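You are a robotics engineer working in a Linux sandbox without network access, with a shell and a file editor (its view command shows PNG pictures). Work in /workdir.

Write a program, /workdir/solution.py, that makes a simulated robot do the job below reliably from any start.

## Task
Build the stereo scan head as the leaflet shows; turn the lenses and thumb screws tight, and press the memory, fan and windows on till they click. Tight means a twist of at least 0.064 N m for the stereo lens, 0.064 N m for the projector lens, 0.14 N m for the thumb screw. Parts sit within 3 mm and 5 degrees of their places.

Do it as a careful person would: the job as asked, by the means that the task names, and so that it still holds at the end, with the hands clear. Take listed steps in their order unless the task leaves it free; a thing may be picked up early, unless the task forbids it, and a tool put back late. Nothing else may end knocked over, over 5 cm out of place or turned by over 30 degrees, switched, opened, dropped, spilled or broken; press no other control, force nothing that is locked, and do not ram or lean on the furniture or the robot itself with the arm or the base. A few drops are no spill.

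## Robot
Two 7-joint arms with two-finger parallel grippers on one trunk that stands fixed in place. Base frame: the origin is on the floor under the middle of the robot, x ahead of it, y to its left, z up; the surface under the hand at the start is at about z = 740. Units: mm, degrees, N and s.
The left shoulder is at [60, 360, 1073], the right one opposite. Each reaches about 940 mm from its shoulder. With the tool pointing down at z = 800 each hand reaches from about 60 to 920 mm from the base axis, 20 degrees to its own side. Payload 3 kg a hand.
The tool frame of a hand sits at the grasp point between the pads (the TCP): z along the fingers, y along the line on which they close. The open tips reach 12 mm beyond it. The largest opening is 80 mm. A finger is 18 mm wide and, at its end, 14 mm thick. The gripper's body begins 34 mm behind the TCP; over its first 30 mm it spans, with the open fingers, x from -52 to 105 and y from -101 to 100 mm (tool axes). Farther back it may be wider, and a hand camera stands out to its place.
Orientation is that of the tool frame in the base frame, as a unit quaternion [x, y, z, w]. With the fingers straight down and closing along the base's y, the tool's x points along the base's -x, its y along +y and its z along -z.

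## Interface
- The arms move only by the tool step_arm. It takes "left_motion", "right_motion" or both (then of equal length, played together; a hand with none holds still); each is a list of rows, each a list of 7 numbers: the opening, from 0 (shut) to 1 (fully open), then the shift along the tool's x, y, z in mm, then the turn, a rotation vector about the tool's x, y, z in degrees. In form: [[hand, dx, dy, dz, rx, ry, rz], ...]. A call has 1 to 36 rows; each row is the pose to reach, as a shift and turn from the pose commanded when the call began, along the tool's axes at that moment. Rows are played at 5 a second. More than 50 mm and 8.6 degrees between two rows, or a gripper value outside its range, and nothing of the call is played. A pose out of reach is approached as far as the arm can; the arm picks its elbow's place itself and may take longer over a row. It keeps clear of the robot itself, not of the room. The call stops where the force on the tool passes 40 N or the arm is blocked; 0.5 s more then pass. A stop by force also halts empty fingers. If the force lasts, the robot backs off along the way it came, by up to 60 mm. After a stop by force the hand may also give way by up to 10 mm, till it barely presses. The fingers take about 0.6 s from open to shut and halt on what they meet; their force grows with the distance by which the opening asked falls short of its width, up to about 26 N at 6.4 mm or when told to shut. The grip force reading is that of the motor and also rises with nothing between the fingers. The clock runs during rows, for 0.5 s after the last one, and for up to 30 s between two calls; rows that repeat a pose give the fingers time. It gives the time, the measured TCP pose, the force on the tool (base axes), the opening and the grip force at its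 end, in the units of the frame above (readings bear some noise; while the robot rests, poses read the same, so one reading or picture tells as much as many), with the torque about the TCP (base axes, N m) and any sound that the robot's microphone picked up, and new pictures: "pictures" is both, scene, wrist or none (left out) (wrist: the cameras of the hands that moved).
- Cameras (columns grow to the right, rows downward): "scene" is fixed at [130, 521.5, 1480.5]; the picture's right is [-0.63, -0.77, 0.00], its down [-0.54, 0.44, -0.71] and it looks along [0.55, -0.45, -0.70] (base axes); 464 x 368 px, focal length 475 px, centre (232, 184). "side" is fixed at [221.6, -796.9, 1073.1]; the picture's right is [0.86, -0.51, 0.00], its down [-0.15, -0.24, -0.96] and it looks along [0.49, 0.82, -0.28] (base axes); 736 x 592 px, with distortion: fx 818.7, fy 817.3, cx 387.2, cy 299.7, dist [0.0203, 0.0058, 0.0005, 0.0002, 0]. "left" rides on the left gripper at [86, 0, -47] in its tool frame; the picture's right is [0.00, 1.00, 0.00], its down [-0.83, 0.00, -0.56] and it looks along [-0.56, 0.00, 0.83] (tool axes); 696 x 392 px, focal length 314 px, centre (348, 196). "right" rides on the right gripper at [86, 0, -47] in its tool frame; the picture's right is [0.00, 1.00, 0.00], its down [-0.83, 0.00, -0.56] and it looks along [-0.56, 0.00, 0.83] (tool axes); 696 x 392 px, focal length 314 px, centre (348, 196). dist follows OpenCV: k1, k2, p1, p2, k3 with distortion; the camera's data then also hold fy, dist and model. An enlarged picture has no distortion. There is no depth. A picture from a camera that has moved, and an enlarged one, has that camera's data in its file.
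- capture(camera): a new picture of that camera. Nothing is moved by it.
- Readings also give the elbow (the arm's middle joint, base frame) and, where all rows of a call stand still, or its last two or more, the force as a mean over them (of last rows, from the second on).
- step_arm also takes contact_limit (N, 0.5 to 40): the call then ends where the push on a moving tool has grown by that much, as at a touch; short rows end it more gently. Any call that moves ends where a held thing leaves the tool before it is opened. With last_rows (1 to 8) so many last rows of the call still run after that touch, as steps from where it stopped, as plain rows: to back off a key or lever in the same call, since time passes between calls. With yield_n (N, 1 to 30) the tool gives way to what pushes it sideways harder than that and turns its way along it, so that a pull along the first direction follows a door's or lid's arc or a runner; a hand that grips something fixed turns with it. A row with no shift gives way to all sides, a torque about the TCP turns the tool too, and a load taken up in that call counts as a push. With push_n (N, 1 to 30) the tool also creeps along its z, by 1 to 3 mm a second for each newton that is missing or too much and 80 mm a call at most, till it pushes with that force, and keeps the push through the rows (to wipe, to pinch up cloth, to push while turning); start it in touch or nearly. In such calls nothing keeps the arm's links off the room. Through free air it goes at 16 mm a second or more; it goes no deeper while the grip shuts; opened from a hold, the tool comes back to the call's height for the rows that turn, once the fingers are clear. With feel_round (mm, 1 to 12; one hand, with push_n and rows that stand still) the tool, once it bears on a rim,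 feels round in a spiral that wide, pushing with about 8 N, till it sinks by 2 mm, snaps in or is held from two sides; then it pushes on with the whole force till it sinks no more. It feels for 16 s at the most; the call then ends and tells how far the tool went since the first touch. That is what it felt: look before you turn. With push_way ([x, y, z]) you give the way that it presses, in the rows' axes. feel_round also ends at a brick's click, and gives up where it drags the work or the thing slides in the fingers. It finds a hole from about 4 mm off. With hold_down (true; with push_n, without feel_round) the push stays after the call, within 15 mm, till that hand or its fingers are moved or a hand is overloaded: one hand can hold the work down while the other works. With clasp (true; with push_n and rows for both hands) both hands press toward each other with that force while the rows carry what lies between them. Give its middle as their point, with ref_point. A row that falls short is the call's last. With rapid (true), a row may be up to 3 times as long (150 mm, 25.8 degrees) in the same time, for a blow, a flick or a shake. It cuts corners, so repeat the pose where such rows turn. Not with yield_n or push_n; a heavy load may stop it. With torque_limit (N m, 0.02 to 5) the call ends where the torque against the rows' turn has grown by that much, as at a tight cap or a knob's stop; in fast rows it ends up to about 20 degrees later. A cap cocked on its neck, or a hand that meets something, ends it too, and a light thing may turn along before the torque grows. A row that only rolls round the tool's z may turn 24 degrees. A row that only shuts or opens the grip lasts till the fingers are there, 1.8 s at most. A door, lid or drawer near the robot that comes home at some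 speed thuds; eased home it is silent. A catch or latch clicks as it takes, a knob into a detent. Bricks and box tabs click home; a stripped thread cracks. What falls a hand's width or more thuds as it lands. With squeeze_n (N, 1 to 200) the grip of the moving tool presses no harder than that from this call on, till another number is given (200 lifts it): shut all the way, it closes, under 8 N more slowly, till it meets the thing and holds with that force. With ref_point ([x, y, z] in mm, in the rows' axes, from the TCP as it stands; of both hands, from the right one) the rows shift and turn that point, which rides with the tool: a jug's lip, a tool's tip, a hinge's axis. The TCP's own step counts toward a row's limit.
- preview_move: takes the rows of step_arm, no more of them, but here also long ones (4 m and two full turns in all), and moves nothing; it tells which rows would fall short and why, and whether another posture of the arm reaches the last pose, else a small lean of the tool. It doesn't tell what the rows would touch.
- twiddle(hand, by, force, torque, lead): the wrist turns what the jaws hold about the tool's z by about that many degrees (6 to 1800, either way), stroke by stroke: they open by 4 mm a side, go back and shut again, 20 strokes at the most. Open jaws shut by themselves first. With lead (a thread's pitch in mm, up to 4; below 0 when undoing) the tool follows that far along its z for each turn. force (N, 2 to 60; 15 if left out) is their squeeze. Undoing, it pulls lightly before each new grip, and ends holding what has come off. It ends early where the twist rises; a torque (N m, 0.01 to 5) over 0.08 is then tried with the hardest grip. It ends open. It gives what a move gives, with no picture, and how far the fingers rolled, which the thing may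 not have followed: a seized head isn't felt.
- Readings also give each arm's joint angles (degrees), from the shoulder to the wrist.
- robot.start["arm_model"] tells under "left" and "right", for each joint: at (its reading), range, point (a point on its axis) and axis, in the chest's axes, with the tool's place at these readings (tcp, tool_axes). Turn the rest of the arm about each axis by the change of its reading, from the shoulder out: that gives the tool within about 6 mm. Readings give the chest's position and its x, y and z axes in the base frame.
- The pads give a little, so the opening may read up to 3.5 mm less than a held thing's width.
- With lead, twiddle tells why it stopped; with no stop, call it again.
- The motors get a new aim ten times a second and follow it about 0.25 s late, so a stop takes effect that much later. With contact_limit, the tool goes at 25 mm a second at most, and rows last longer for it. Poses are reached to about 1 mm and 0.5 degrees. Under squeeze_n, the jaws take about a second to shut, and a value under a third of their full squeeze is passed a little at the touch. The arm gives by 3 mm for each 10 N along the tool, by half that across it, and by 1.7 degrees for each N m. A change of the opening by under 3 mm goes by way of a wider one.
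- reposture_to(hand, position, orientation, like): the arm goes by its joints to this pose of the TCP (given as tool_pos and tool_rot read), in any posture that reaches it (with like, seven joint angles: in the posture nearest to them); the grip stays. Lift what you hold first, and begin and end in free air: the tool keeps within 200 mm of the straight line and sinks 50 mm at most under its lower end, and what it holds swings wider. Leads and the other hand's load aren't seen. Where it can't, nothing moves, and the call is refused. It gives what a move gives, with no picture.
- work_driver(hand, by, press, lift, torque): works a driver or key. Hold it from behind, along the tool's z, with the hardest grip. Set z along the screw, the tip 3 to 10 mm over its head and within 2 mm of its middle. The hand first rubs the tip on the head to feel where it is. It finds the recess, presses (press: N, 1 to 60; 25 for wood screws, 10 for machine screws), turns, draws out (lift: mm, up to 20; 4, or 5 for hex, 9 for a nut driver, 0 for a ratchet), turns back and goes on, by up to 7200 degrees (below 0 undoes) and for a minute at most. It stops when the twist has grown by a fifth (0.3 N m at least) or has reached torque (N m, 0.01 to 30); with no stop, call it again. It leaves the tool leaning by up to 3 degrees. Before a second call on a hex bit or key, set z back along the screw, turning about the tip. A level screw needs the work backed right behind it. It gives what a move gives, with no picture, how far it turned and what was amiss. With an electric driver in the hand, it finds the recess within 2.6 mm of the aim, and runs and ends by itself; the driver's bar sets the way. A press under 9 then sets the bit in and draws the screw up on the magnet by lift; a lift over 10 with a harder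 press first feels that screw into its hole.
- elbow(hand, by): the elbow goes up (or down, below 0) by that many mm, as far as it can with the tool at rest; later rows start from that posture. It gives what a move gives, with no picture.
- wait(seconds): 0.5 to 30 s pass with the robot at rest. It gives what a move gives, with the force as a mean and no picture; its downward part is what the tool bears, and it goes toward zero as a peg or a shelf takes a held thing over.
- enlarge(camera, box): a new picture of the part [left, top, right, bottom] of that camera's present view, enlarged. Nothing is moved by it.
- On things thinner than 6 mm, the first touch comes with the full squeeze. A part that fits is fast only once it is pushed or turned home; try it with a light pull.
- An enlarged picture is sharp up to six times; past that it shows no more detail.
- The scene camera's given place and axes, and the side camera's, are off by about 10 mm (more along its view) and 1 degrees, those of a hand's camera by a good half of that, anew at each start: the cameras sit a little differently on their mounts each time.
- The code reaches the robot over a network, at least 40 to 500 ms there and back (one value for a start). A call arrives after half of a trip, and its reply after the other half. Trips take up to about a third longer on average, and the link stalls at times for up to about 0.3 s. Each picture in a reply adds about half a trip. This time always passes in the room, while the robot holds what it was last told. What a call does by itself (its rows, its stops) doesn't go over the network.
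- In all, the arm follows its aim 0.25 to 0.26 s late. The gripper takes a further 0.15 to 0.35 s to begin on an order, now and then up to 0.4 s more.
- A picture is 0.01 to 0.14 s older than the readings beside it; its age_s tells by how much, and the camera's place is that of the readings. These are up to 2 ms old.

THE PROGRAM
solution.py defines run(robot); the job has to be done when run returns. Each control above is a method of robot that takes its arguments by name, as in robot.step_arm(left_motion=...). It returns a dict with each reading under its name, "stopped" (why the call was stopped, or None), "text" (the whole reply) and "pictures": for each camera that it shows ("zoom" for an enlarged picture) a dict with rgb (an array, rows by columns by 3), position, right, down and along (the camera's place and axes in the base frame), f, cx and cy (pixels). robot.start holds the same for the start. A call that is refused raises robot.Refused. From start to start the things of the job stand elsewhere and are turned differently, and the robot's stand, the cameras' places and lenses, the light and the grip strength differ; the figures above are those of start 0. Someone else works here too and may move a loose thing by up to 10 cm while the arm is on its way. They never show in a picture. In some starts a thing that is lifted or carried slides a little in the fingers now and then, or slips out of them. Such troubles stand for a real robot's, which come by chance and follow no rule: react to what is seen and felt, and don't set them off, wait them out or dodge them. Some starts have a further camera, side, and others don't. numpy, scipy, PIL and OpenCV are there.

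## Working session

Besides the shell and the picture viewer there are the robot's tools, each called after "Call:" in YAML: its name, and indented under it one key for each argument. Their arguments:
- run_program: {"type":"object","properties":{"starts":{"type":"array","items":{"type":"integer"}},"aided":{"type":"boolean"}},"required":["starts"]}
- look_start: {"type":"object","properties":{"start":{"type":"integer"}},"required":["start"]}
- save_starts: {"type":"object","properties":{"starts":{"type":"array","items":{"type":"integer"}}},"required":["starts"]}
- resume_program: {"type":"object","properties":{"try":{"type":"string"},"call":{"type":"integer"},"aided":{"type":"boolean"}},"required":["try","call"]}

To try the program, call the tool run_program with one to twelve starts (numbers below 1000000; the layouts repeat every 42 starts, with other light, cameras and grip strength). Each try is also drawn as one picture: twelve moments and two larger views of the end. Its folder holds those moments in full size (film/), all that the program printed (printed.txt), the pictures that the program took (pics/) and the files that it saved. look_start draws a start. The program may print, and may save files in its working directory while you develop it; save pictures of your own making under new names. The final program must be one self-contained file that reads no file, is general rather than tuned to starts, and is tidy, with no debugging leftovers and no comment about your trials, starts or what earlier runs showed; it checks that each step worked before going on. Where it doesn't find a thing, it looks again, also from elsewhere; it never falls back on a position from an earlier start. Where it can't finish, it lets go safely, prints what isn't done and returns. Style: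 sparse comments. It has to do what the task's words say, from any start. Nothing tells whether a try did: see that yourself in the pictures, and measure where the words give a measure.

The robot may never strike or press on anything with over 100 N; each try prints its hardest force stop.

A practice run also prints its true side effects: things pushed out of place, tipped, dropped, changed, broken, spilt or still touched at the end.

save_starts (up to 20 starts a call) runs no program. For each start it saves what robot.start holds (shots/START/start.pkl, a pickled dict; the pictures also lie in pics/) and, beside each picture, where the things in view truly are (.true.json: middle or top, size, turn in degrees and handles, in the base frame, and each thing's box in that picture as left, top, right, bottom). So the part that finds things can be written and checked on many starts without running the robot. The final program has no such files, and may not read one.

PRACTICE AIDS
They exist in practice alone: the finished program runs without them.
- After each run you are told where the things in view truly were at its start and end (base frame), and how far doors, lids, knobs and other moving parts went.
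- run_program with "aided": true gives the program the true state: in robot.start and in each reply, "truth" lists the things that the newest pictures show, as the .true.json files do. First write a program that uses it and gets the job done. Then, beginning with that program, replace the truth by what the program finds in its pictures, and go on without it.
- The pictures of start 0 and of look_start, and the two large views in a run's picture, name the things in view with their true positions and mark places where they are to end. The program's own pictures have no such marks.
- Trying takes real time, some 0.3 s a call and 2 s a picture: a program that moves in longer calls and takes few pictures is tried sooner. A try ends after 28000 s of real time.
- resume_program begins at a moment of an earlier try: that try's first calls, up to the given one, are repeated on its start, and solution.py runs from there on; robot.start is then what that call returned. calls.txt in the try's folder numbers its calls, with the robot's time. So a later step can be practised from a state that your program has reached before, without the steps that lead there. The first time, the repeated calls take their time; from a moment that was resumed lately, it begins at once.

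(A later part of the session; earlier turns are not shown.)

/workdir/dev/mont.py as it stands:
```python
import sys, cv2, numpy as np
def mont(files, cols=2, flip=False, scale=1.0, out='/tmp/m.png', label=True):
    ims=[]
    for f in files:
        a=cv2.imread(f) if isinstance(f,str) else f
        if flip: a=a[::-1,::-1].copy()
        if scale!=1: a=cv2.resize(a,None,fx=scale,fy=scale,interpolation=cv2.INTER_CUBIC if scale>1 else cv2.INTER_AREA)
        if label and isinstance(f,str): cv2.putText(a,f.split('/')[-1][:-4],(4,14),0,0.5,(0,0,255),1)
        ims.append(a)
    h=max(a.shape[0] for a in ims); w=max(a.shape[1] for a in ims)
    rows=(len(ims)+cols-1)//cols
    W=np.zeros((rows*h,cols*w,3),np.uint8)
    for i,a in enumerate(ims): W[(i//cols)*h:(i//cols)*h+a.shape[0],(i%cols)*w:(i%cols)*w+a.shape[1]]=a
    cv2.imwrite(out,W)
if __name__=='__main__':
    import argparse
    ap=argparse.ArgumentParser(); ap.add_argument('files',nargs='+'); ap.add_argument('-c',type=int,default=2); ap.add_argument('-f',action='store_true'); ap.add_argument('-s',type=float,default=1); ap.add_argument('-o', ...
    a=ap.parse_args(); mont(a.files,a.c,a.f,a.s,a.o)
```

```bash
cd /workdir && cat > dev/show.sh <<'EOF'
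#!/bin/bash
# show.sh TRY [width]
cd /workdir/runs/$1; grep -v "step_arm [lr] [0-9]*  t=.*w=[0-9.]* $" log.txt | grep -v "fit #\|contact_limit': 8.*w=[0-9.]* $\|'push_n': 1}.*w=[0-9.]* $\|^eased" | cut -c1-${2:-330} | sed 's/ j=[-0-9,]*//; s/^ *//; s/step_arm //; s/  */ /g'
EOF
chmod +x dev/show.sh; dev/show.sh 024_start0 | tail -150 | cut -c1-260; cat runs/024_start0/printed.txt
```

```text
pattern projector [ 528.54 -381.82 740. ] -104.51
camera module [ 574.12 -297.94 740. ] -72.48
camera module [ 567.23 -157.57 740. ] -90.94
texture camera [ 814.25 -314.32 740. ] -100.34
drying cartridge [ 635.8 -390.34 740. ] -90.00
stripe slide [ 626.25 -260.33 740. ] -90.00
stereo lens [ 684.87 -258.43 740. ] -90.00
stereo lens [ 666.57 -333.09 740. ] -90.00
projector lens [ 780.51 -250.7 740. ] -90.00
leaflet [995.86 71.28 747. ] -78.72
== checkpoint survey call 36
board processor board final left 6.12 [-13. -0. 15.] (array([0., 0., 0.]), 180.0) 7
in hand [0.91]
in hand [0.9 0.8]
slide 0.25 [-0.03 0.09 0.07] [-0.16 -0.06 0.05]
#46 l 7 {'contact_limit': 6} t=121 p=[705.3 96.2 787.8] F=[-1.1 0.4 -0.6] w=32.9 
#52 l 15 {'push_n': 4, 'yield_n': 1.5} t=133 p=[705.5 96.5 780. ] F=[-0.8 0.8 4.5] w=32.9 
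level [ 0.27 -0.52 0.02] [-0.08 -0.09 0.12]
left [ 0.35 -0.21] -0.43 0.90
== checkpoint board call 56
heat sink heat sink final right 3.54 [ 0. -0. 25.5] (array([0., 0., 0.]), 180.0) 7
in hand [0.84]
in hand [0.8 0.86]
slide 2.22 [-1.32 0.07 -0.86] [-0.18 4.5 -0.11]
#68 r 7 {'contact_limit': 6} t=167 p=[706.6 95.6 804.3] F=[ 0.2 0.7 -1. ] w=27.7 
#74 r 16 {'push_n': 4, 'yield_n': 1.5} t=179 p=[705.5 94.8 794.1] F=[0.3 0.6 3.2] w=27.7 
level [ 0.36 -0.45 1.75] [-0.16 -0.28 -0.25]
#75 r 6 {'push_n': 7, 'yield_n': 1.5} t=181 p=[705.7 94.9 794.1] F=[0.5 0.9 6.2] w=27.7 
level [ 0.23 -0.26 1.75] [-0.16 -0.27 -0.34]
#76 r 4 {'push_n': 6, 'feel_round': 2} t=186 p=[706.5 95.3 793.9] F=[-0.6 -0.9 1. ] w=27.7 the right tool went since the first touch: [1.0, 0.4, -0.1] | stopped in row 4 (right hand): it sank and bears again, or is held from two sides; the commanded pose is no
level [-0.02 0.39 1.54] [-0.29 -0.86 1.46]
in hand [0.95 0.85]
slide 0.30 [ 0.09 -0.09 0.01] [ 0.03 0.33 -0.15]
#80 r 6 {'contact_limit': 6} t=193 p=[707.8 94.2 802.5] F=[ 0. 0.1 -1.5] w=27.7 
#87 r 16 {'push_n': 4, 'yield_n': 1.5} t=206 p=[706.1 94.8 794.2] F=[0.8 1.2 3.4] w=27.7 
level [ 0.58 -0.26 1.86] [ 0. 0.06 -0.1 ]
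#88 r 6 {'push_n': 7, 'yield_n': 1.5} t=208 p=[706.2 95. 794.1] F=[ 1. -0.7 4.2] w=27.7 
level [ 0.51 -0.24 1.75] [-0.14 -0.28 -0.26]
#89 r 4 {'push_n': 6, 'feel_round': 3} t=218 p=[705.3 96.5 792.9] F=[-0.3 0.5 -0.6] w=27.7 the right tool went since the first touch: [-1.1, 1.4, -0.7] | stopped in row 4 (right hand): it sank and bears again, or is held from two sides; the commanded pose is n
level [-0.89 -1.3 0.55] [-0.03 -0.19 0.71]
left [-0.76 -0.7 ] 0.43 0.93
== checkpoint heat sink call 93
memory memory module final left 6.81 [-0. -1.48 27.38] (array([10., -0., 0.]), 89.99999999999999) 7
in hand [0.94]
in hand [0.93 0.83]
slide 2.35 [-1.4 0.09 0.61] [-0.22 -1.51 0.21]
#110 l 6 {'contact_limit': 6} t=258 p=[698.6 63.1 804.6] F=[-0.9 0.5 0.1] w=2.4 
#115 l 11 {'push_n': 4, 'yield_n': 1.5} t=268 p=[699.7 62.3 799.6] F=[-0.3 0.5 2.9] w=2.4 
level [-0.52 1.5 -0.1 ] [ 0.03 0.09 -0.01]
#116 l 6 {'push_n': 8} t=270 p=[700.2 62. 797.7] F=[-1.9 0.8 8. ] w=2.4 
pressed [-0.23 2.1 3.21]
#117 l 6 {'push_n': 14} t=272 p=[699.7 62.3 793.7] F=[-3.2 0.1 13.8] w=2.4 heard: snap
pressed [-0.47 1.67 -0.78]
left [-0.32 -0.58] 0.08 0.93
== checkpoint memory call 121
fan fan final left 4.34 [-0. 0. 16.] (array([ 0., -0., 0.]), 0.0) 7
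in hand [0.83]
in hand [0.81 0.71]
slide 0.35 [ 0.14 0.09 -0.17] [-0.09 0.25 0.1 ]
#135 l 6 {'contact_limit': 6} t=305 p=[703.9 97.3 807. ] F=[ 0.4 0.3 -0.1] w=32.3 
#139 l 12 {'push_n': 4, 'yield_n': 1.5} t=313 p=[705.8 96.8 799.6] F=[-0.5 0.5 4.4] w=32.3 heard: snap
level [ 0.11 0.31 -0.8 ] [ 0.32 0.02 -0.28]
left [0.48 0.03] -0.11 0.87
== checkpoint fan call 143
projector pattern projector final right 1.47 [ 0. -0. 25.] (array([0., 0., 0.]), 180.0) 7
in hand [0.73]
in hand [0.81 0.71]
slide 2.15 [-0.74 0.14 0.75] [-0.8 2.8 -0.53]
#160 r 6 {'contact_limit': 6} t=357 p=[695. 2.9 790.1] F=[-0.4 -0.4 -0.8] w=41.5 
#165 r 16 {'push_n': 4, 'yield_n': 1.5} t=367 p=[693. 2.9 781.2] F=[ 1.2 -0.7 4. ] w=41.5 
level [ 0.22 -0.57 0.28] [ 0.18 -0.3 -0.09]
left [ 0.11 -0.35] -0.83 0.76
== checkpoint projector call 169
left camera camera module relay right 1.21 [-0. -0. 25.] (array([ 0., -0., 0.]), 89.99999999999999) 7
in hand [0.88]
in hand [0.83 0.73]
slide 0.14 [-0.01 -0.05 -0.09] [0.03 0.08 0.16]
#179 r 6 {'contact_limit': 5} t=396 p=[520.6 -0.2 769.8] F=[-0.4 -0.5 -1.7] w=29.8 
#180 r 8 {'push_n': 3} t=398 p=[520.5 0. 765.2] F=[-1.2 -0.8 2.4] w=29.8 
left camera camera module final left 1.09 [-0. 0. 25.] (array([ 0., -0., 0.]), 0.0) 7
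#185 reposture_to r {'position': [480.2, -429.3, 1023.9], 'like': [-9.365004629401913, 0, 0, 120, 0, 60, -9.2504131085729], 'orientation': [0.0009999970000135001, 0.9999970000135, 0.0019999940000270003, 0.0009999970000135001]} t=410 p=[ 480. -429.6 1023.8] F=[
in hand [0.88]
in hand [0.9 0.79]
slide 0.72 [ 0.55 -0.03 -0.35] [-0.03 -0.28 0.09]
#197 l 7 {'contact_limit': 6} t=436 p=[711.5 145.6 791.6] F=[ 0.3 -0.8 -0.5] w=30.0 
#201 l 16 {'push_n': 4, 'yield_n': 1.5} t=445 p=[712. 146.1 780.5] F=[-1.1 0. 3.6] w=29.8 
level [ 0.09 0.07 -0.4 ] [ 0.01 -0.16 0.04]
left [-0.29 -0.43] -2.41 0.88
== checkpoint left camera call 205
right camera camera module final right 1.28 [ 0. -0. 25.] (array([0., 0., 0.]), 180.0) 7
LOST the camera module is not where it was
seek camera module 0.57 [ 556.54 -379.79 740. ] -78.40
right camera camera module final right 1.30 [ 0. -0. 25.] (array([0., 0., 0.]), 180.0) 7
in hand [0.81]
in hand [0.76 0.66]
slide 0.52 [ 0.02 -0.13 0.01] [-0.12 0.66 0.55]
#222 r 6 {'contact_limit': 6} t=494 p=[ 679.5 -101.3 790.6] F=[ 0. -0.3 -0.6] w=29.6 
#228 r 16 {'push_n': 4, 'yield_n': 1.5} t=506 p=[ 680. -102.8 781.2] F=[0. 0.2 3.1] w=29.6 
level [ 0.39 0.02 -0. ] [-0.01 0.16 -0.12]
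left [ 0.47 -0.16] -2.61 0.80
== checkpoint right camera call 232
slide stripe slide final right 7.08 [ 0.68 -0.39 20.24] (array([2.5 , 4.33, 0. ]), 150.0) 7
slide stripe slide final right 7.21 [ 0.56 -0.56 20.24] (array([3.54, 3.54, 0. ]), 135.0) 7
in hand [0.84]
in hand [0.85 0.74]
slide 1.96 [ 1.62 -0.1 -1.12] [-0.01 -0.74 0.09]
#246 r 7 {'contact_limit': 6} t=543 p=[694.6 5.5 809.2] F=[-0.6 -0.2 -0.3] w=12.8 
#249 r 15 {'push_n': 4, 'yield_n': 1.5} t=550 p=[694.3 4.3 800.7] F=[0.1 0.5 3.6] w=12.8 
level [0.43 0.34 1.49] [ 0.14 0.19 -0.03]
left [ 0.75 -0.07] -0.03 0.69
== checkpoint slide call 253
projector lens projector lens final right 0.31 [ 0. -0. 33.] (array([0., 0., 0.]), 165.0) 7
in hand [0.73]
in hand [0.86 0.76]
slide 1.96 [ 0.63 -0.01 -1.01] [-0.34 -2.58 0. ]
#269 r 7 {'contact_limit': 6} t=586 p=[695.2 4.4 828.4] F=[-0.4 0.9 -0.6] w=29.9 
#273 r 21 {'push_n': 4, 'yield_n': 1.5} t=596 p=[694.2 4.4 815.8] F=[-1.7 -1.9 4.9] w=29.8 
level [-0.07 0.48 1.54] [-0.21 0.13 -0.13]
#274 r 6 {'push_n': 7, 'yield_n': 1.5} t=598 p=[694.1 4.2 815.6] F=[-0.5 -0.5 6.5] w=29.8 
level [-0. 0.43 1.34] [-0.09 0.35 -0.13]
#284 twiddle r {'by': 1800, 'force': 15, 'torque': 0.1024, 'lead': 0.8} t=680 p=[693.5 4. 814.6] F=[ 0.4 -0.5 -0.1] w=47.1 fingers rolled: 1070.0 | strokes: 7
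#285 twiddle r {'by': 1800, 'force': 15, 'torque': 0.1024, 'lead': 0.8} t=703 p=[693.6 4.5 814.8] F=[ 0.4 -0.3 0.9] w=46.8 fingers rolled: 2.0 | strokes: 2 | stopped: the twist at the wrist rose to the torque asked for
left [0.09 0.23] 0.29 0.83
== checkpoint projector lens call 287
left lens stereo lens final right 2.23 [ 1.05 -0.61 34.38] (array([5. , 8.66, 0. ]), 150.0) 7
in hand [0.84]
in hand [0.96 0.85]
slide 4.08 [ 2.97 -0.11 -2.2 ] [ 0.12 -2.56 0.07]
#297 r 7 {'contact_limit': 6} t=728 p=[711.4 148.1 824.9] F=[0.3 0.6 0. ] w=29.1 
#310 r 11 {'push_n': 4, 'yield_n': 1.5} t=750 p=[712.6 148.9 822.3] F=[0.3 0.3 3.6] w=29.1 
level [-1.4 0.1 3.99] [ 0.09 0.21 -0.02]
#311 r 6 {'push_n': 7, 'yield_n': 1.5} t=752 p=[712.9 149.3 822.2] F=[-0.5 0.5 5.8] w=29.1 
level [-1.81 0.56 3.88] [ 0.29 0.31 -0.03]
#312 r 4 {'push_n': 6, 'feel_round': 2} t=769 p=[711.3 147.6 820.8] F=[ 2.4 -5.3 7. ] w=29.2 right hand out of reach, approached as far as the arm can: row 4 (row 4: the arm is stretched; short by 0.0 mm and 0.0 degrees) | the right tool went since the first t
level [ 0.11 -1.36 2.51] [ 0.14 -0.48 -0.94]
in hand [0.95 0.84]
slide 0.71 [ 0.46 -0.05 -0.28] [ 0.7 -0.89 -0.09]
Traceback (most recent call last):
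File "solution.py", line 1335, in run
job.fit_part(step); save(job, step.name)
~~~~~~~~~~~~^^^^^^
File "solution.py", line 1246, in fit_part
self.insert(way.arm, step, yaw_of(inv(goal) @ way.goal))
~~~~~~~~~~~^^^^^^^^^^^^^^^^^^^^^^^^^^^^^^^^^^^^^^^^^^^^^
File "solution.py", line 1192, in insert
place = self.sight(arm, step, spin)
File "solution.py", line 1154, in sight
raise Trouble(f'the {base.kind.name} is not where it was')
<run_path>.Trouble: the camera module is not where it was

10 Trouble('the camera module is not where it was')
```

```bash
cd /workdir && for k in 0 1 2 3 4 5 6 7 8 9; do echo "--- $k"; awk '/ final | relay /{n=$1" "$2} /^   slide/{printf "%s:%s  ", n, $2} /LOST/{printf "[%s] ", $0} END{print ""}' runs/024_start$k/log.txt | sed 's/ processor//; s/ memory:/:/; s/ fan:/:/; s/ pattern//; s/ stripe//'; done
```

```text
--- 0
board:0.25  heat sink:2.22  heat sink:0.30  memory:2.35  fan:0.35  projector:2.15  left camera:0.14  left camera:0.72  [LOST the camera module is not where it was] right camera:0.52  slide:1.96  projector lens:1.96  left lens:4.08  left lens:0.71  
--- 1
board:0.25  heat sink:0.34  memory:2.99  fan:2.10  projector:0.76  left camera:0.28  left camera:0.65  [LOST the camera module has left the fingers] right camera:1.32  slide:4.27  projector lens:3.36  projector lens:1.51  
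--- 2
[LOST the board is not where it was] board processor:0.38  heat sink:1.69  memory:1.96  fan:0.40  projector:1.64  projector pattern:2.84  left camera:0.37  right camera:2.98  
--- 3
board:0.36  heat sink:0.46  memory:0.86  fan:0.33  projector:0.47  left camera:0.99  right camera:0.99  slide:1.25  projector lens:3.46  projector lens:1.62  
--- 4
board:0.14  board processor:0.17  heat sink:0.53  memory:0.66  fan:0.77  projector:0.64  left camera:0.79  right camera:0.58  slide:1.07  projector lens:2.18  projector lens:2.63  
--- 5
board:0.17  heat sink:2.10  heat sink:0.16  heat sink:0.18  memory:1.06  fan:0.42  [LOST the projector has left the fingers] projector pattern:0.86  left camera:0.75  right camera:1.90  slide:0.92  projector lens:0.45  projector lens:1.84  left lens:1.75  right lens:2.78  right lens:1.32  
--- 6
board:0.39  heat sink:0.83  memory:3.46  fan:0.49  projector:0.28  left camera:0.99  right camera:1.18  slide:0.52  projector lens:2.37  left lens:3.28  left lens:1.46  
--- 7
board:0.33  heat sink:0.62  memory:2.64  fan:1.96  projector:0.96  left camera:0.74  right camera:1.04  [LOST the slide is not where it was] [LOST the stripe slide is not where it was] [LOST the stripe slide is not where it was] [LOST the stripe slide is not where it was] [LOST the stripe slide is not where it was] [LOST the stripe slide is not where it was] [LOST the stripe slide is not where it was] [LOST the stripe slide is not where it was] 
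--- 8
board:0.21  heat sink:3.54  heat sink:0.36  heat sink:0.61  memory:1.67  fan:0.17  projector:0.53  left camera:0.66  right camera:0.79  right camera:11.37  right camera:8.52  slide:3.04  projector lens:3.93  projector lens:3.12  
--- 9
board:0.19  board processor:0.23  heat sink:3.64  heat sink:0.20  heat sink:0.09  
```

```bash
cd /workdir && ls runs/024_start0/*.jpg | tr '\n' ' ' | sed 's/runs\/024_start0\///g'; grep -n "fit #" runs/024_start0/log.txt | cut -c1-170 | head -70
```

```text
v038.jpg v042.jpg v045.jpg v056.jpg v059.jpg v064.jpg v067.jpg v079.jpg v093.jpg v098.jpg v106.jpg v109.jpg v121.jpg v123.jpg v131.jpg v134.jpg v143.jpg v146.jpg v156.jpg v159.jpg v169.jpg v171.jpg v175.jpg v178.jpg v187.jpg v193.jpg v196.jpg v205.jpg v208.jpg v212.jpg v214.jpg v218.jpg v221.jpg v232.jpg v234.jpg v236.jpg v242.jpg v245.jpg v253.jpg v255.jpg v265.jpg v268.jpg v279.jpg v287.jpg v289.jpg v293.jpg v296.jpg v315.jpg 47:      fit #38 ['BOARD'] moved [-0.09  0.02 -0.  ] [ 0.   -0.    0.04] support 0.93 1.00
51:      fit #42 ['BOARD'] moved [0.08 0.38 0.09] [ 0.06  0.08 -0.02] support 0.91 0.81
55:      fit #45 ['BOARD'] moved [-0.05 -0.14 -0.08] [-0.16  0.06 -0.05] support 0.90 0.81
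56:      fit #45 ['BOARD'] moved [-1.04 -0.14 -1.08] [-0.15  0.06 -0.06] support 0.90 0.81
59:      fit #45 ['CHASSIS'] moved [-0.05 -0.09 -0.  ] [-0.  0. -0.] support 0.87 0.12
71:      fit #56 ['BOARD'] moved [0.07 0.31 0.  ] [ 0.   -0.   -0.55] support 0.90 1.00
77:      fit #59 ['SINK'] moved [-0.14 -0.07 -0.  ] [ 0.   -0.    0.33] support 0.77 1.00
82:      fit #64 ['SINK'] moved [-0.49  0.05 -0.92] [ 0.1  -1.77 -0.32] support 0.84 0.72
86:      fit #67 ['SINK'] moved [-3.72  0.19 -1.76] [-0.21  1.3   0.36] support 0.80 0.69
87:      fit #67 ['SINK'] moved [ 0.25 -0.15 -0.14] [-0.17 -0.51  0.12] support 0.96 0.71
90:      fit #67 ['BOARD'] moved [ 0.16  0.16 -0.  ] [ 0.  -0.   0.1] support 0.87 0.83
105:      fit #79 ['SINK'] moved [ 0.23  0.11 -0.03] [ 0.05 -0.34  0.14] support 0.95 0.71
106:      fit #79 ['SINK'] moved [ 0.23  0.11 -0.03] [ 0.05 -0.34  0.14] support 0.95 0.71
109:      fit #79 ['BOARD'] moved [-0.29 -0.31 -0.  ] [ 0.   -0.    0.43] support 0.87 0.85
126:      fit #93 ['SINK'] moved [-0.02  0.28  0.  ] [-0.    0.   -0.28] support 0.93 0.76
133:      fit #98 ['MEMORY'] moved [ 0.34 -0.48 -0.  ] [-0.    0.    0.72] support 0.90 0.69
141:      fit #106 ['MEMORY'] moved [ 0.32 -1.27  0.38] [-0.39 -0.34  0.64] support 0.94 0.28
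145:      fit #109 ['MEMORY'] moved [-0.19  2.2  -0.32] [ 1.51  0.24 -0.18] support 0.93 0.53
146:      fit #109 ['MEMORY'] moved [-0.27  0.47  0.41] [1.1  0.09 1.02] support 0.93 0.81
149:      fit #109 ['BOARD'] moved [-0.04  0.07  0.  ] [-0.    0.    0.66] support 0.85 0.89
164:      fit #121 ['MEMORY'] moved [ 0.38 -1.96  0.  ] [-0.    0.    0.21] support 0.93 0.67
169:      fit #123 ['FAN'] moved [-0.4  0.3 -0. ] [-0.    0.    0.44] support 0.88 1.00
177:      fit #131 ['FAN'] moved [ 0.55 -0.19 -0.15] [-0.23 -0.38 -0.21] support 0.83 0.76
181:      fit #134 ['FAN'] moved [-0.2   0.12  0.17] [ 0.09  0.25 -0.1 ] support 0.81 0.76
182:      fit #134 ['FAN'] moved [-0.2   0.12  0.17] [ 0.09  0.25 -0.1 ] support 0.81 0.76
185:      fit #134 ['SINK'] moved [ 0.17 -0.29  0.  ] [ 0.   -0.   -0.85] support 0.92 0.75
195:      fit #143 ['FAN'] moved [ 0.36 -0.18 -0.  ] [-0.   -0.    0.17] support 0.87 1.00
201:      fit #146 ['PROJECTOR'] moved [ 0.35  0.44 -0.  ] [ 0.   -0.   -1.93] support 0.66 1.00
211:      fit #156 ['PROJECTOR'] moved [-2.22  0.15 -0.24] [0.11 2.89 0.82] support 0.73 0.66
215:      fit #159 ['PROJECTOR'] moved [ 0.49 -0.51 -0.82] [-0.86 -2.78  0.49] support 0.81 0.68
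216:      fit #159 ['PROJECTOR'] moved [ 0.49 -0.51 -0.82] [-0.86 -2.78  0.49] support 0.81 0.68
219:      fit #159 ['CHASSIS'] moved [-0.44 -0.41 -0.  ] [-0.  0.  0.] support 0.76 0.25
230:      fit #169 ['PROJECTOR'] moved [-0.11  0.22 -0.  ] [ 0.   -0.   -0.74] support 0.76 0.85
235:      fit #171 ['CAMERA'] moved [ 0.35 -0.29 -0.  ] [-0.   -0.    2.29] support 0.75 1.00
239:      fit #175 ['CAMERA'] moved [-0.29  2.84 -1.11] [ 1.4  -0.08 -1.13] support 0.88 0.61
243:      fit #178 ['CAMERA'] moved [ 0.07 -0.02  0.09] [-0.08 -0.03 -0.16] support 0.83 0.60
244:      fit #178 ['CAMERA'] moved [0.06 0.44 1.22] [ 3.87  0.06 -0.15] support 0.83 0.60
256:      fit #187 ['CAMERA'] moved [-0.4  -0.04 -0.  ] [-0.    0.    0.66] support 0.75 1.00
262:      fit #193 ['CAMERA'] moved [ 2.64 -0.12 -1.07] [ 0.2  -0.94 -0.88] support 0.88 0.71
266:      fit #196 ['CAMERA'] moved [-0.42 -0.03  0.37] [ 0.03 -0.28 -0.09] support 0.90 0.65
267:      fit #196 ['CAMERA'] moved [-1.32 -0.09  1.24] [-0.1 -0.1 -0.3] support 0.89 0.65
270:      fit #196 ['CHASSIS'] moved [ 0.03  0.36 -0.  ] [ 0. -0.  0.] support 0.76 0.20
280:      fit #205 ['CAMERA'] moved [-0.21 -0.27 -0.  ] [ 0.    0.   -2.44] support 0.88 0.61
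286:      fit #208 ['CAMERA'] moved [-0.09  0.09 -0.  ] [ 0.   -0.   -0.67] support 0.01 1.00
291:      fit #212 ['CAMERA'] moved [-0.3  -0.14 -0.  ] [ 0.  -0.  -1.9] support 0.57 1.00
295:      fit #214 ['CAMERA'] moved [ 0.55 -0.29 -0.  ] [ 0.   -0.    1.17] support 0.66 1.00
299:      fit #218 ['CAMERA'] moved [-3.36 -0.02 -1.43] [-0.04  0.66 -0.6 ] support 0.81 0.60
303:      fit #221 ['CAMERA'] moved [ 0.32  0.1  -0.04] [-0.1  -0.66 -0.55] support 0.76 0.60
304:      fit #221 ['CAMERA'] moved [0.88 0.11 1.97] [-0.18  3.14 -0.55] support 0.76 0.60
307:      fit #221 ['CHASSIS'] moved [-0.26 -0.2  -0.  ] [-0.  0.  0.] support 0.69 0.18
319:      fit #232 ['CAMERA'] moved [ 0.08 -0.17 -0.  ] [ 0.   -0.   -2.48] support 0.80 0.60
324:      fit #234 ['SLIDE'] moved [ 0.18  0.31 -0.  ] [ 0. -0.  0.] support 0.74 1.00
327:      fit #236 ['SLIDE'] moved [-0.14 -0.07 -0.  ] [0. 0. 0.] support 0.71 1.00
333:      fit #242 ['SLIDE'] moved [-2.61  2.35 -1.86] [-0.21 -0.27  0.01] support 0.84 0.70
337:      fit #245 ['SLIDE'] moved [ 1.08 -0.94  1.02] [ 0.51  0.53 -0.09] support 0.85 0.70
338:      fit #245 ['SLIDE'] moved [-1.31  1.5  -1.12] [ 0.3  -0.57  0.  ] support 0.84 0.69
341:      fit #245 ['PROJECTOR'] moved [-0.19 -0.08 -0.  ] [-0.   -0.    1.26] support 0.76 0.75
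350:      fit #253 ['SLIDE'] moved [-0.16  0.07  0.  ] [0. 0. 0.] support 0.69 0.72
355:      fit #255 ['BEAM_LENS'] moved [ 0.3   0.12 -0.  ] [-0. -0. -0.] support 0.71 1.00
365:      fit #265 ['BEAM_LENS'] moved [ 0.73  0.15 -0.25] [ 0.19 -1.   -0.01] support 0.73 0.71
369:      fit #268 ['BEAM_LENS'] moved [-0.86  0.05  1.05] [ 0.33  2.58 -0.02] support 0.86 0.54
370:      fit #268 ['BEAM_LENS'] moved [ 1.17 -0.52  0.32] [-0.69 -0.99  0.01] support 0.86 0.53
373:      fit #268 ['PROJECTOR'] moved [-0.35  0.24 -0.  ] [ 0.   -0.   -0.07] support 0.76 0.81
386:      fit #279 ['BEAM_LENS'] moved [ 0.15  0.01 -0.  ] [ 0. -0.  0.] support 0.84 1.00
394:      fit #287 ['BEAM_LENS'] moved [ 0.02  0.55 -0.  ] [-0. -0. -0.] support 0.83 1.00
399:      fit #289 ['LENS'] moved [ 0.21 -0.29 -0.  ] [-0. -0. -0.] support 0.76 1.00
403:      fit #293 ['LENS'] moved [-2.57  1.29 -0.7 ] [0.14 0.08 0.01] support 0.84 0.85
407:      fit #296 ['LENS'] moved [ 1.61 -0.72  1.86] [ 1.37  2.16 -0.09] support 0.96 0.34
408:      fit #296 ['LENS'] moved [-0.63  0.59  1.61] [ 4.27  6.94 -0.08] support 0.95 0.31
411:      fit #296 ['CAMERA'] moved [ 0.01 -0.44 -0.  ] [ 0.   -0.    1.96] support 0.73 0.82
```

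```bash
cd /workdir/runs/024_start0 && python3 ../../dev/mont.py v064.jpg v067.jpg v293.jpg v296.jpg v265.jpg v268.jpg -c 2 -s 1.0
```

```text
(no output)
```

View /tmp/m.png

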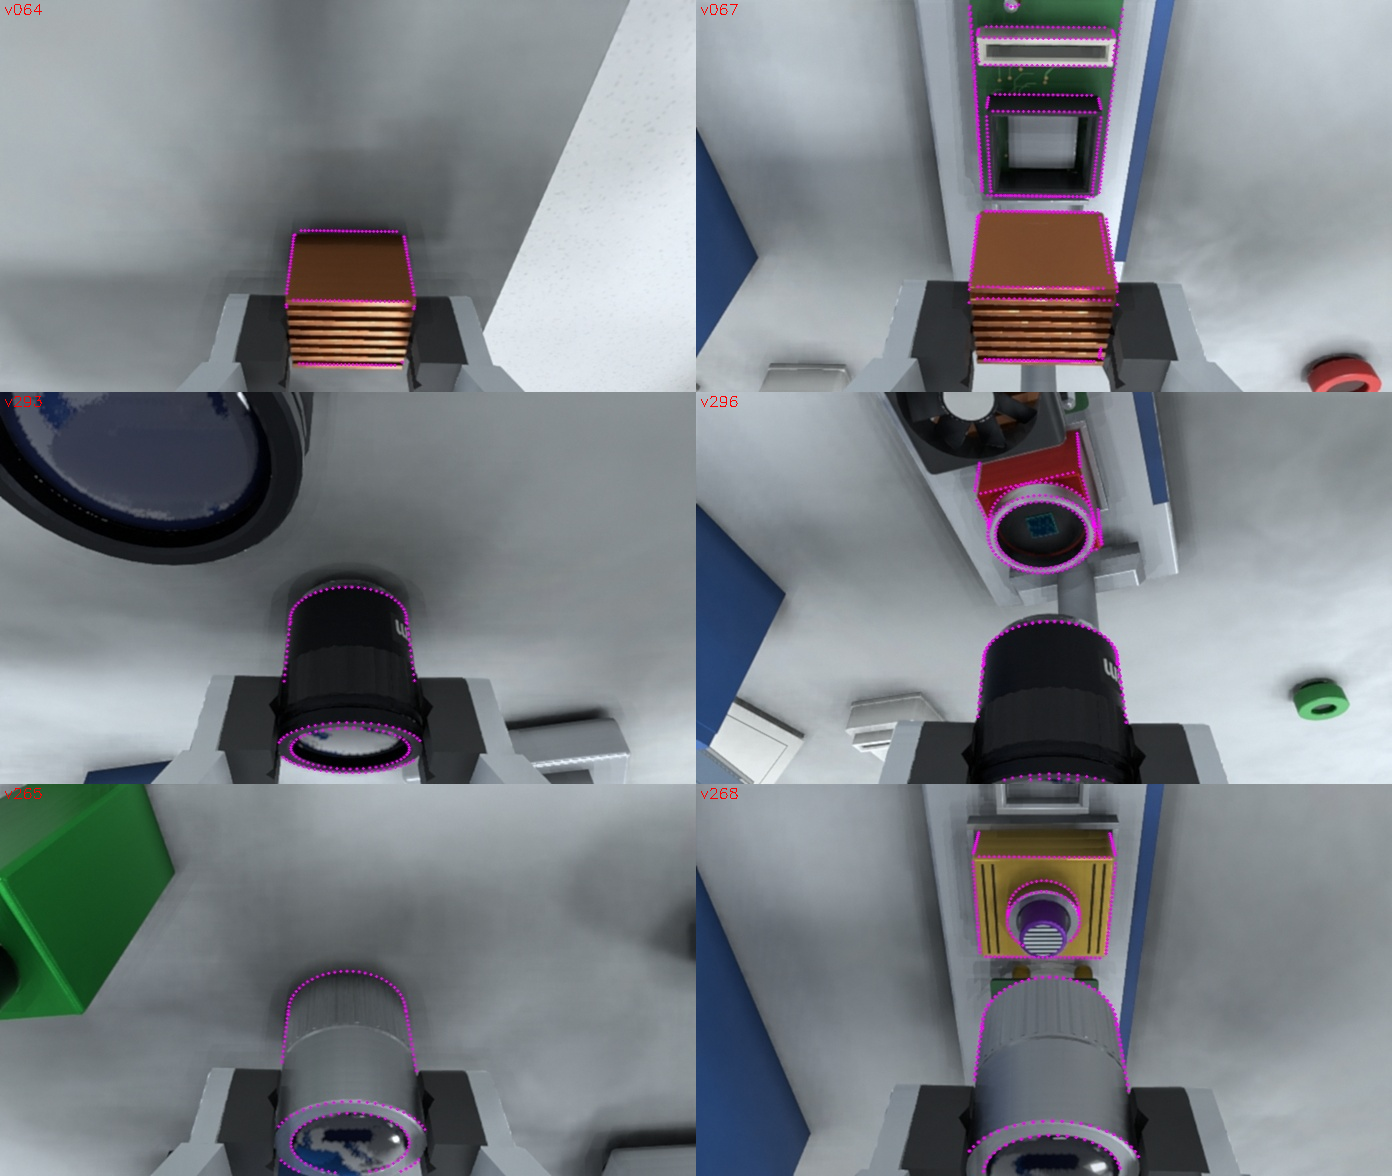

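```bash
cd /workdir && dev/show.sh 024_start1 400 | grep -A22 "checkpoint left camera" ; echo ======; dev/show.sh 024_start5 400 | grep -A22 "checkpoint fan"; echo ======; dev/show.sh 024_start8 300 | grep -A32 "checkpoint left camera"
```

```text
== checkpoint left camera call 184
right camera camera module final right 2.12 [ 0. -0. 27.] (array([0., 0., 0.]), 180.0) 7
in hand [0.82]
#195 r 7 t=466 p=[ 545.1 -342.4 791.8] F=[-0.2 -0.5 -0.4] w=0.3 stopped in row 7 (right hand): the held thing left the tool; the commanded pose is now the measured one
LOST the camera module has left the fingers
seek camera module 0.74 [ 536.07 -342.21 740. ] -82.84
right camera camera module final right 2.13 [ 0. -0. 27.] (array([0., 0., 0.]), 180.0) 7
in hand [0.83]
in hand [0.89 0.79]
slide 1.32 [ 0.98 -0.07 -0.56] [-0.14 -0.79 -0.19]
#208 r 7 {'contact_limit': 6} t=499 p=[ 700.9 -103.4 793.6] F=[-0.6 -0.4 -1.1] w=29.3 
#213 r 16 {'push_n': 4, 'yield_n': 1.5} t=511 p=[ 700.1 -102.1 782.5] F=[ 0. -0.7 3.7] w=29.3 
level [-0.06 -0.04 -0.4 ] [ 0.16 -0. -0.07]
left [ 0.44 -0.35] -1.71 0.85
== checkpoint right camera call 217
slide stripe slide final right 7.09 [ 0.76 -0.2 20.24] (array([1.29, 4.83, 0. ]), 165.0) 7
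slide stripe slide final right 7.18 [ 0.79 -0. 20.24] (array([0., 5., 0.]), 180.0) 7
in hand [0.74]
in hand [0.91 0.79]
slide 4.27 [-3.73 -0.09 2.1 ] [ 0.38 0.71 -0. ]
#233 r 6 {'contact_limit': 6} t=554 p=[693.8 0.4 811.2] F=[-0.5 -0.4 0.3] w=12.9 
#239 r 15 {'push_n': 4, 'yield_n': 1.5} t=567 p=[695.8 0.7 805.6] F=[0.5 0.9 2.2] w=12.9 
level [-0.54 1.07 4.4 ] [ 0.13 0.29 -0.23]
======
== checkpoint fan call 132
projector pattern projector final right 2.39 [-0. -0. 25.] (array([ 0., -0., 0.]), 89.99999999999999) 7
in hand [0.8]
#143 r 15 t=339 p=[ 642.9 -147.2 821. ] F=[ 0.2 1. -1.3] w=0.0 stopped in row 11 (right hand): the held thing left the tool; the commanded pose is now the measured one
LOST the pattern projector has left the fingers
seek pattern projector 0.57 [ 582.75 -284.74 740. ] -114.58
projector pattern projector final right 2.43 [-0. -0. 25.] (array([ 0., -0., 0.]), 89.99999999999999) 7
in hand [0.74]
in hand [0.86 0.76]
slide 0.86 [-0.34 0.13 -0.41] [-0.07 0.98 0.1 ]
#156 r 6 {'contact_limit': 6} t=366 p=[695.7 -19.7 791.4] F=[-0.9 0.4 -0.1] w=37.6 
#158 r 16 {'push_n': 4, 'yield_n': 1.5} t=372 p=[696.2 -20.3 781.6] F=[1.1 0.6 3.6] w=37.6 
level [-0.29 -0.2 0. ] [0.02 0.34 0.05]
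left [ 0.33 -0.96] 0.57 0.78
== checkpoint projector call 162
left camera camera module final left 1.00 [-0. 0. 25.] (array([ 0., -0., 0.]), 0.0) 7
in hand [0.86]
in hand [0.82 0.72]
slide 0.75 [ 0.52 0.01 -0.41] [-0.17 -0.28 -0.03]
#172 l 6 {'contact_limit': 6} t=407 p=[675.9 121.6 790.8] F=[ 0.5 0.3 -0.4] w=29.4 
#175 l 16 {'push_n': 4, 'yield_n': 1.5} t=414 p=[675.8 121.7 780.8] F=[-0.8 0. 4.7] w=29.4 
level [-0.36 0.63 0. ] [-0.01 -0.16 0.22]
left [-0.39 -0.3 ] -1.33 0.85
======
== checkpoint left camera call 178
right camera camera module final right 1.07 [ 0. -0. 25.] (array([0., 0., 0.]), 180.0) 7
in hand [0.82]
in hand [0.76 0.66]
slide 0.79 [ 0.49 -0.1 -0.45] [-0.09 -0.35 0.31]
#188 r 7 {'contact_limit': 6} t=397 p=[ 640.6 -104.3 795. ] F=[-0.1 0.6 0.6] w=28.9 stopped in row 7 (right hand): the force on the tool changed by as much as was asked; the commanded pose now lies on the row's line, as far along as the tool got
#189 r 16 {'push_n': 4, 'yield_n': 1.5} t=401 p=[ 640.7 -104.3 795. ] F=[-0.3 -0.6 3.4] w=28.9 
level [ 0.59 -0. 14. ] [0.16 0.02 0.13]
#190 r 6 {'push_n': 7, 'yield_n': 1.5} t=403 p=[ 640.8 -104.4 795. ] F=[-1. -0.8 6. ] w=28.9 
level [ 0.63 0.08 14. ] [0.07 0.09 0.13]
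#191 r 4 {'push_n': 6, 'feel_round': 2} t=419 p=[ 641. -104.6 794.4] F=[-1. 0. 1.2] w=28.9 the right tool went since the first touch: [0.1, -0.3, -0.5] | stopped in row 4 (right hand): it sank and bears again, or is held from two sides; the commanded pose 
level [ 0.91 0.09 13.4 ] [-0.46 -0.23 1.04]
in hand [0.43 0.49]
slide 11.37 [2.59 0.07 7.93] [ -0.14 -10.75 -0.11]
#195 r 6 {'contact_limit': 6} t=424 p=[641.9 -99.8 798.2] F=[-1.8 1.1 -1.2] w=28.9 
#199 r 16 {'push_n': 4, 'yield_n': 1.5} t=432 p=[641.9 -99.1 796.4] F=[0.2 0.4 4.4] w=28.9 
level [-1.35 -0.14 8.07] [-0.2 0.26 -0. ]
#200 r 6 {'push_n': 7, 'yield_n': 1.5} t=434 p=[642.1 -99.1 796.3] F=[-1.4 -0.1 8.1] w=28.9 
level [-1.4 0.05 7.97] [-0.2 0.26 -0. ]
#201 r 4 {'push_n': 6, 'feel_round': 3} t=440 p=[ 641.4 -100.2 796.1] F=[ 0.4 -0.2 -0.6] w=28.9 the right tool went since the first touch: [-0.8, -1.1, -0.1] | stopped in row 4 (right hand): it sank and bears again, or is held from two sides; the commanded pose 
level [-0.3 -0.3 7.76] [-0.14 0.52 -0.07]
in hand [0.68 0.81]
slide 8.52 [-4.18 -0.01 5.79] [-0.14 7.9 -0.21]
#205 r 6 {'contact_limit': 6} t=446 p=[ 639.5 -105.1 805.1] F=[-0.1 0. -0.6] w=28.9 
#208 r 16 {'push_n': 4, 'yield_n': 1.5} t=453 p=[ 640.8 -103.7 794.5] F=[-0.8 -0.4 4.1] w=28.9 
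level [-0.29 0.1 0.2 ] [-0.12 0.26 0.11]
left [ 0.52 -0.23] 1.01 0.87
== checkpoint right camera call 212
slide stripe slide final right 7.23 [ 0.56 -0.56 20.24] (array([3.54, 3.54, 0. ]), 135.0) 7
slide stripe slide final right 7.12 [ 0.68 -0.39 20.24] (array([2.5 , 4.33, 0. ]), 150.0) 7
in hand [0.84]
in hand [0.87 0.77]
slide 3.04 [ 2.6 -0.07 -1.65] [-0.16 -2.01 0.12]
```

```bash
cd /workdir/runs/024_start8 && ls v18*.jpg v19*.jpg v20*.jpg v21*.jpg; python3 ../../dev/mont.py v18[0-9].jpg v19[0-9].jpg v20[0-9].jpg v212.jpg -c 2 -s 1.0; grep -n "#18[0-9] \|#19[0-4] " log.txt | cut -c1-200
```

```text
v180.jpg
v184.jpg
v187.jpg
v194.jpg
v204.jpg
v212.jpg
v214.jpg
v216.jpg
260:      fit #180 ['CAMERA'] moved [ 0.47 -0.37 -0.  ] [ 0.   -0.    2.27] support 0.77 1.00
261:   #181 step_arm r 10 {'contact_limit': 8} t=385 j=24,32,-16,129,23,22,-97 p=[ 583.6 -315.   765. ] F=[0.4 0.3 0. ] w=43.8 
262:   #182 step_arm r 4  t=387 j=24,32,-16,129,23,22,-97 p=[ 584.4 -315.7  765. ] F=[ 0.1 -1.  -0.1] w=43.8 
263:   #183 step_arm r 3  t=388 j=24,32,-16,129,23,22,-98 p=[ 584.4 -315.6  765. ] F=[0.9 0.3 0.4] w=29.9 
264:      fit #184 ['CAMERA'] moved [-2.27  0.28 -1.12] [ 0.22  0.63 -0.21] support 0.82 0.82
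266:   #185 step_arm r 7  t=391 j=25,28,-18,130,20,25,-96 p=[ 584.  -315.9  792. ] F=[ 0.6 -0.3 -0.4] w=29.9 
267:   #186 step_arm r 13  t=394 j=42,36,-19,108,18,38,-62 p=[ 637.8 -105.   823.1] F=[ 0.1 -0.4 -0.3] w=29.9 
268:      fit #187 ['CAMERA'] moved [0.32 0.07 0.47] [-0.09  0.35 -0.31] support 0.76 0.73
269:      fit #187 ['CAMERA'] moved [-0.65  0.07 -0.53] [-0.09  0.35 -0.31] support 0.76 0.73
272:      fit #187 ['CHASSIS'] moved [ 0.02 -0.33  0.  ] [-0. -0.  0.] support 0.68 0.16
273:   #188 step_arm r 7 {'contact_limit': 6} t=397 j=40,40,-17,107,19,36,-63 p=[ 640.6 -104.3  795. ] F=[-0.1  0.6  0.6] w=28.9 stopped in row 7 (right hand): the force on the tool changed by as much
274:   #189 step_arm r 16 {'push_n': 4, 'yield_n': 1.5} t=401 j=40,40,-17,107,18,36,-63 p=[ 640.7 -104.3  795. ] F=[-0.3 -0.6  3.4] w=28.9 
276:   #190 step_arm r 6 {'push_n': 7, 'yield_n': 1.5} t=403 j=40,40,-17,107,18,36,-63 p=[ 640.8 -104.4  795. ] F=[-1.  -0.8  6. ] w=28.9 
278:   #191 step_arm r 4 {'push_n': 6, 'feel_round': 2} t=419 j=38,40,-15,106,16,36,-62 p=[ 641.  -104.6  794.4] F=[-1.   0.   1.2] w=28.9 the right tool went since the first touch: [0.1, -0.3, -0.5] 
280:   #192 step_arm r 5  t=420 j=38,38,-15,107,16,37,-62 p=[ 640.7 -105.4  805.7] F=[ 1.  -0.1 -1.5] w=28.9 
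281:   #193 step_arm r 4  t=422 j=39,36,-16,107,15,39,-60 p=[ 641.3 -102.6  823.9] F=[ 0.1  0.  -0.8] w=28.9 
282:      fit #194 ['CAMERA'] moved [-0.52 -0.14  0.45] [-0.68  0.98 -0.25] support 0.43 0.63
283:      fit #194 ['CAMERA'] moved [ 1.07 -0.14  0.25] [-0.14 -1.25  0.1 ] support 0.59 0.81
286:      fit #194 ['CHASSIS'] moved [0.51 0.35 0.  ] [-0.  0.  0.] support 0.66 0.16
```

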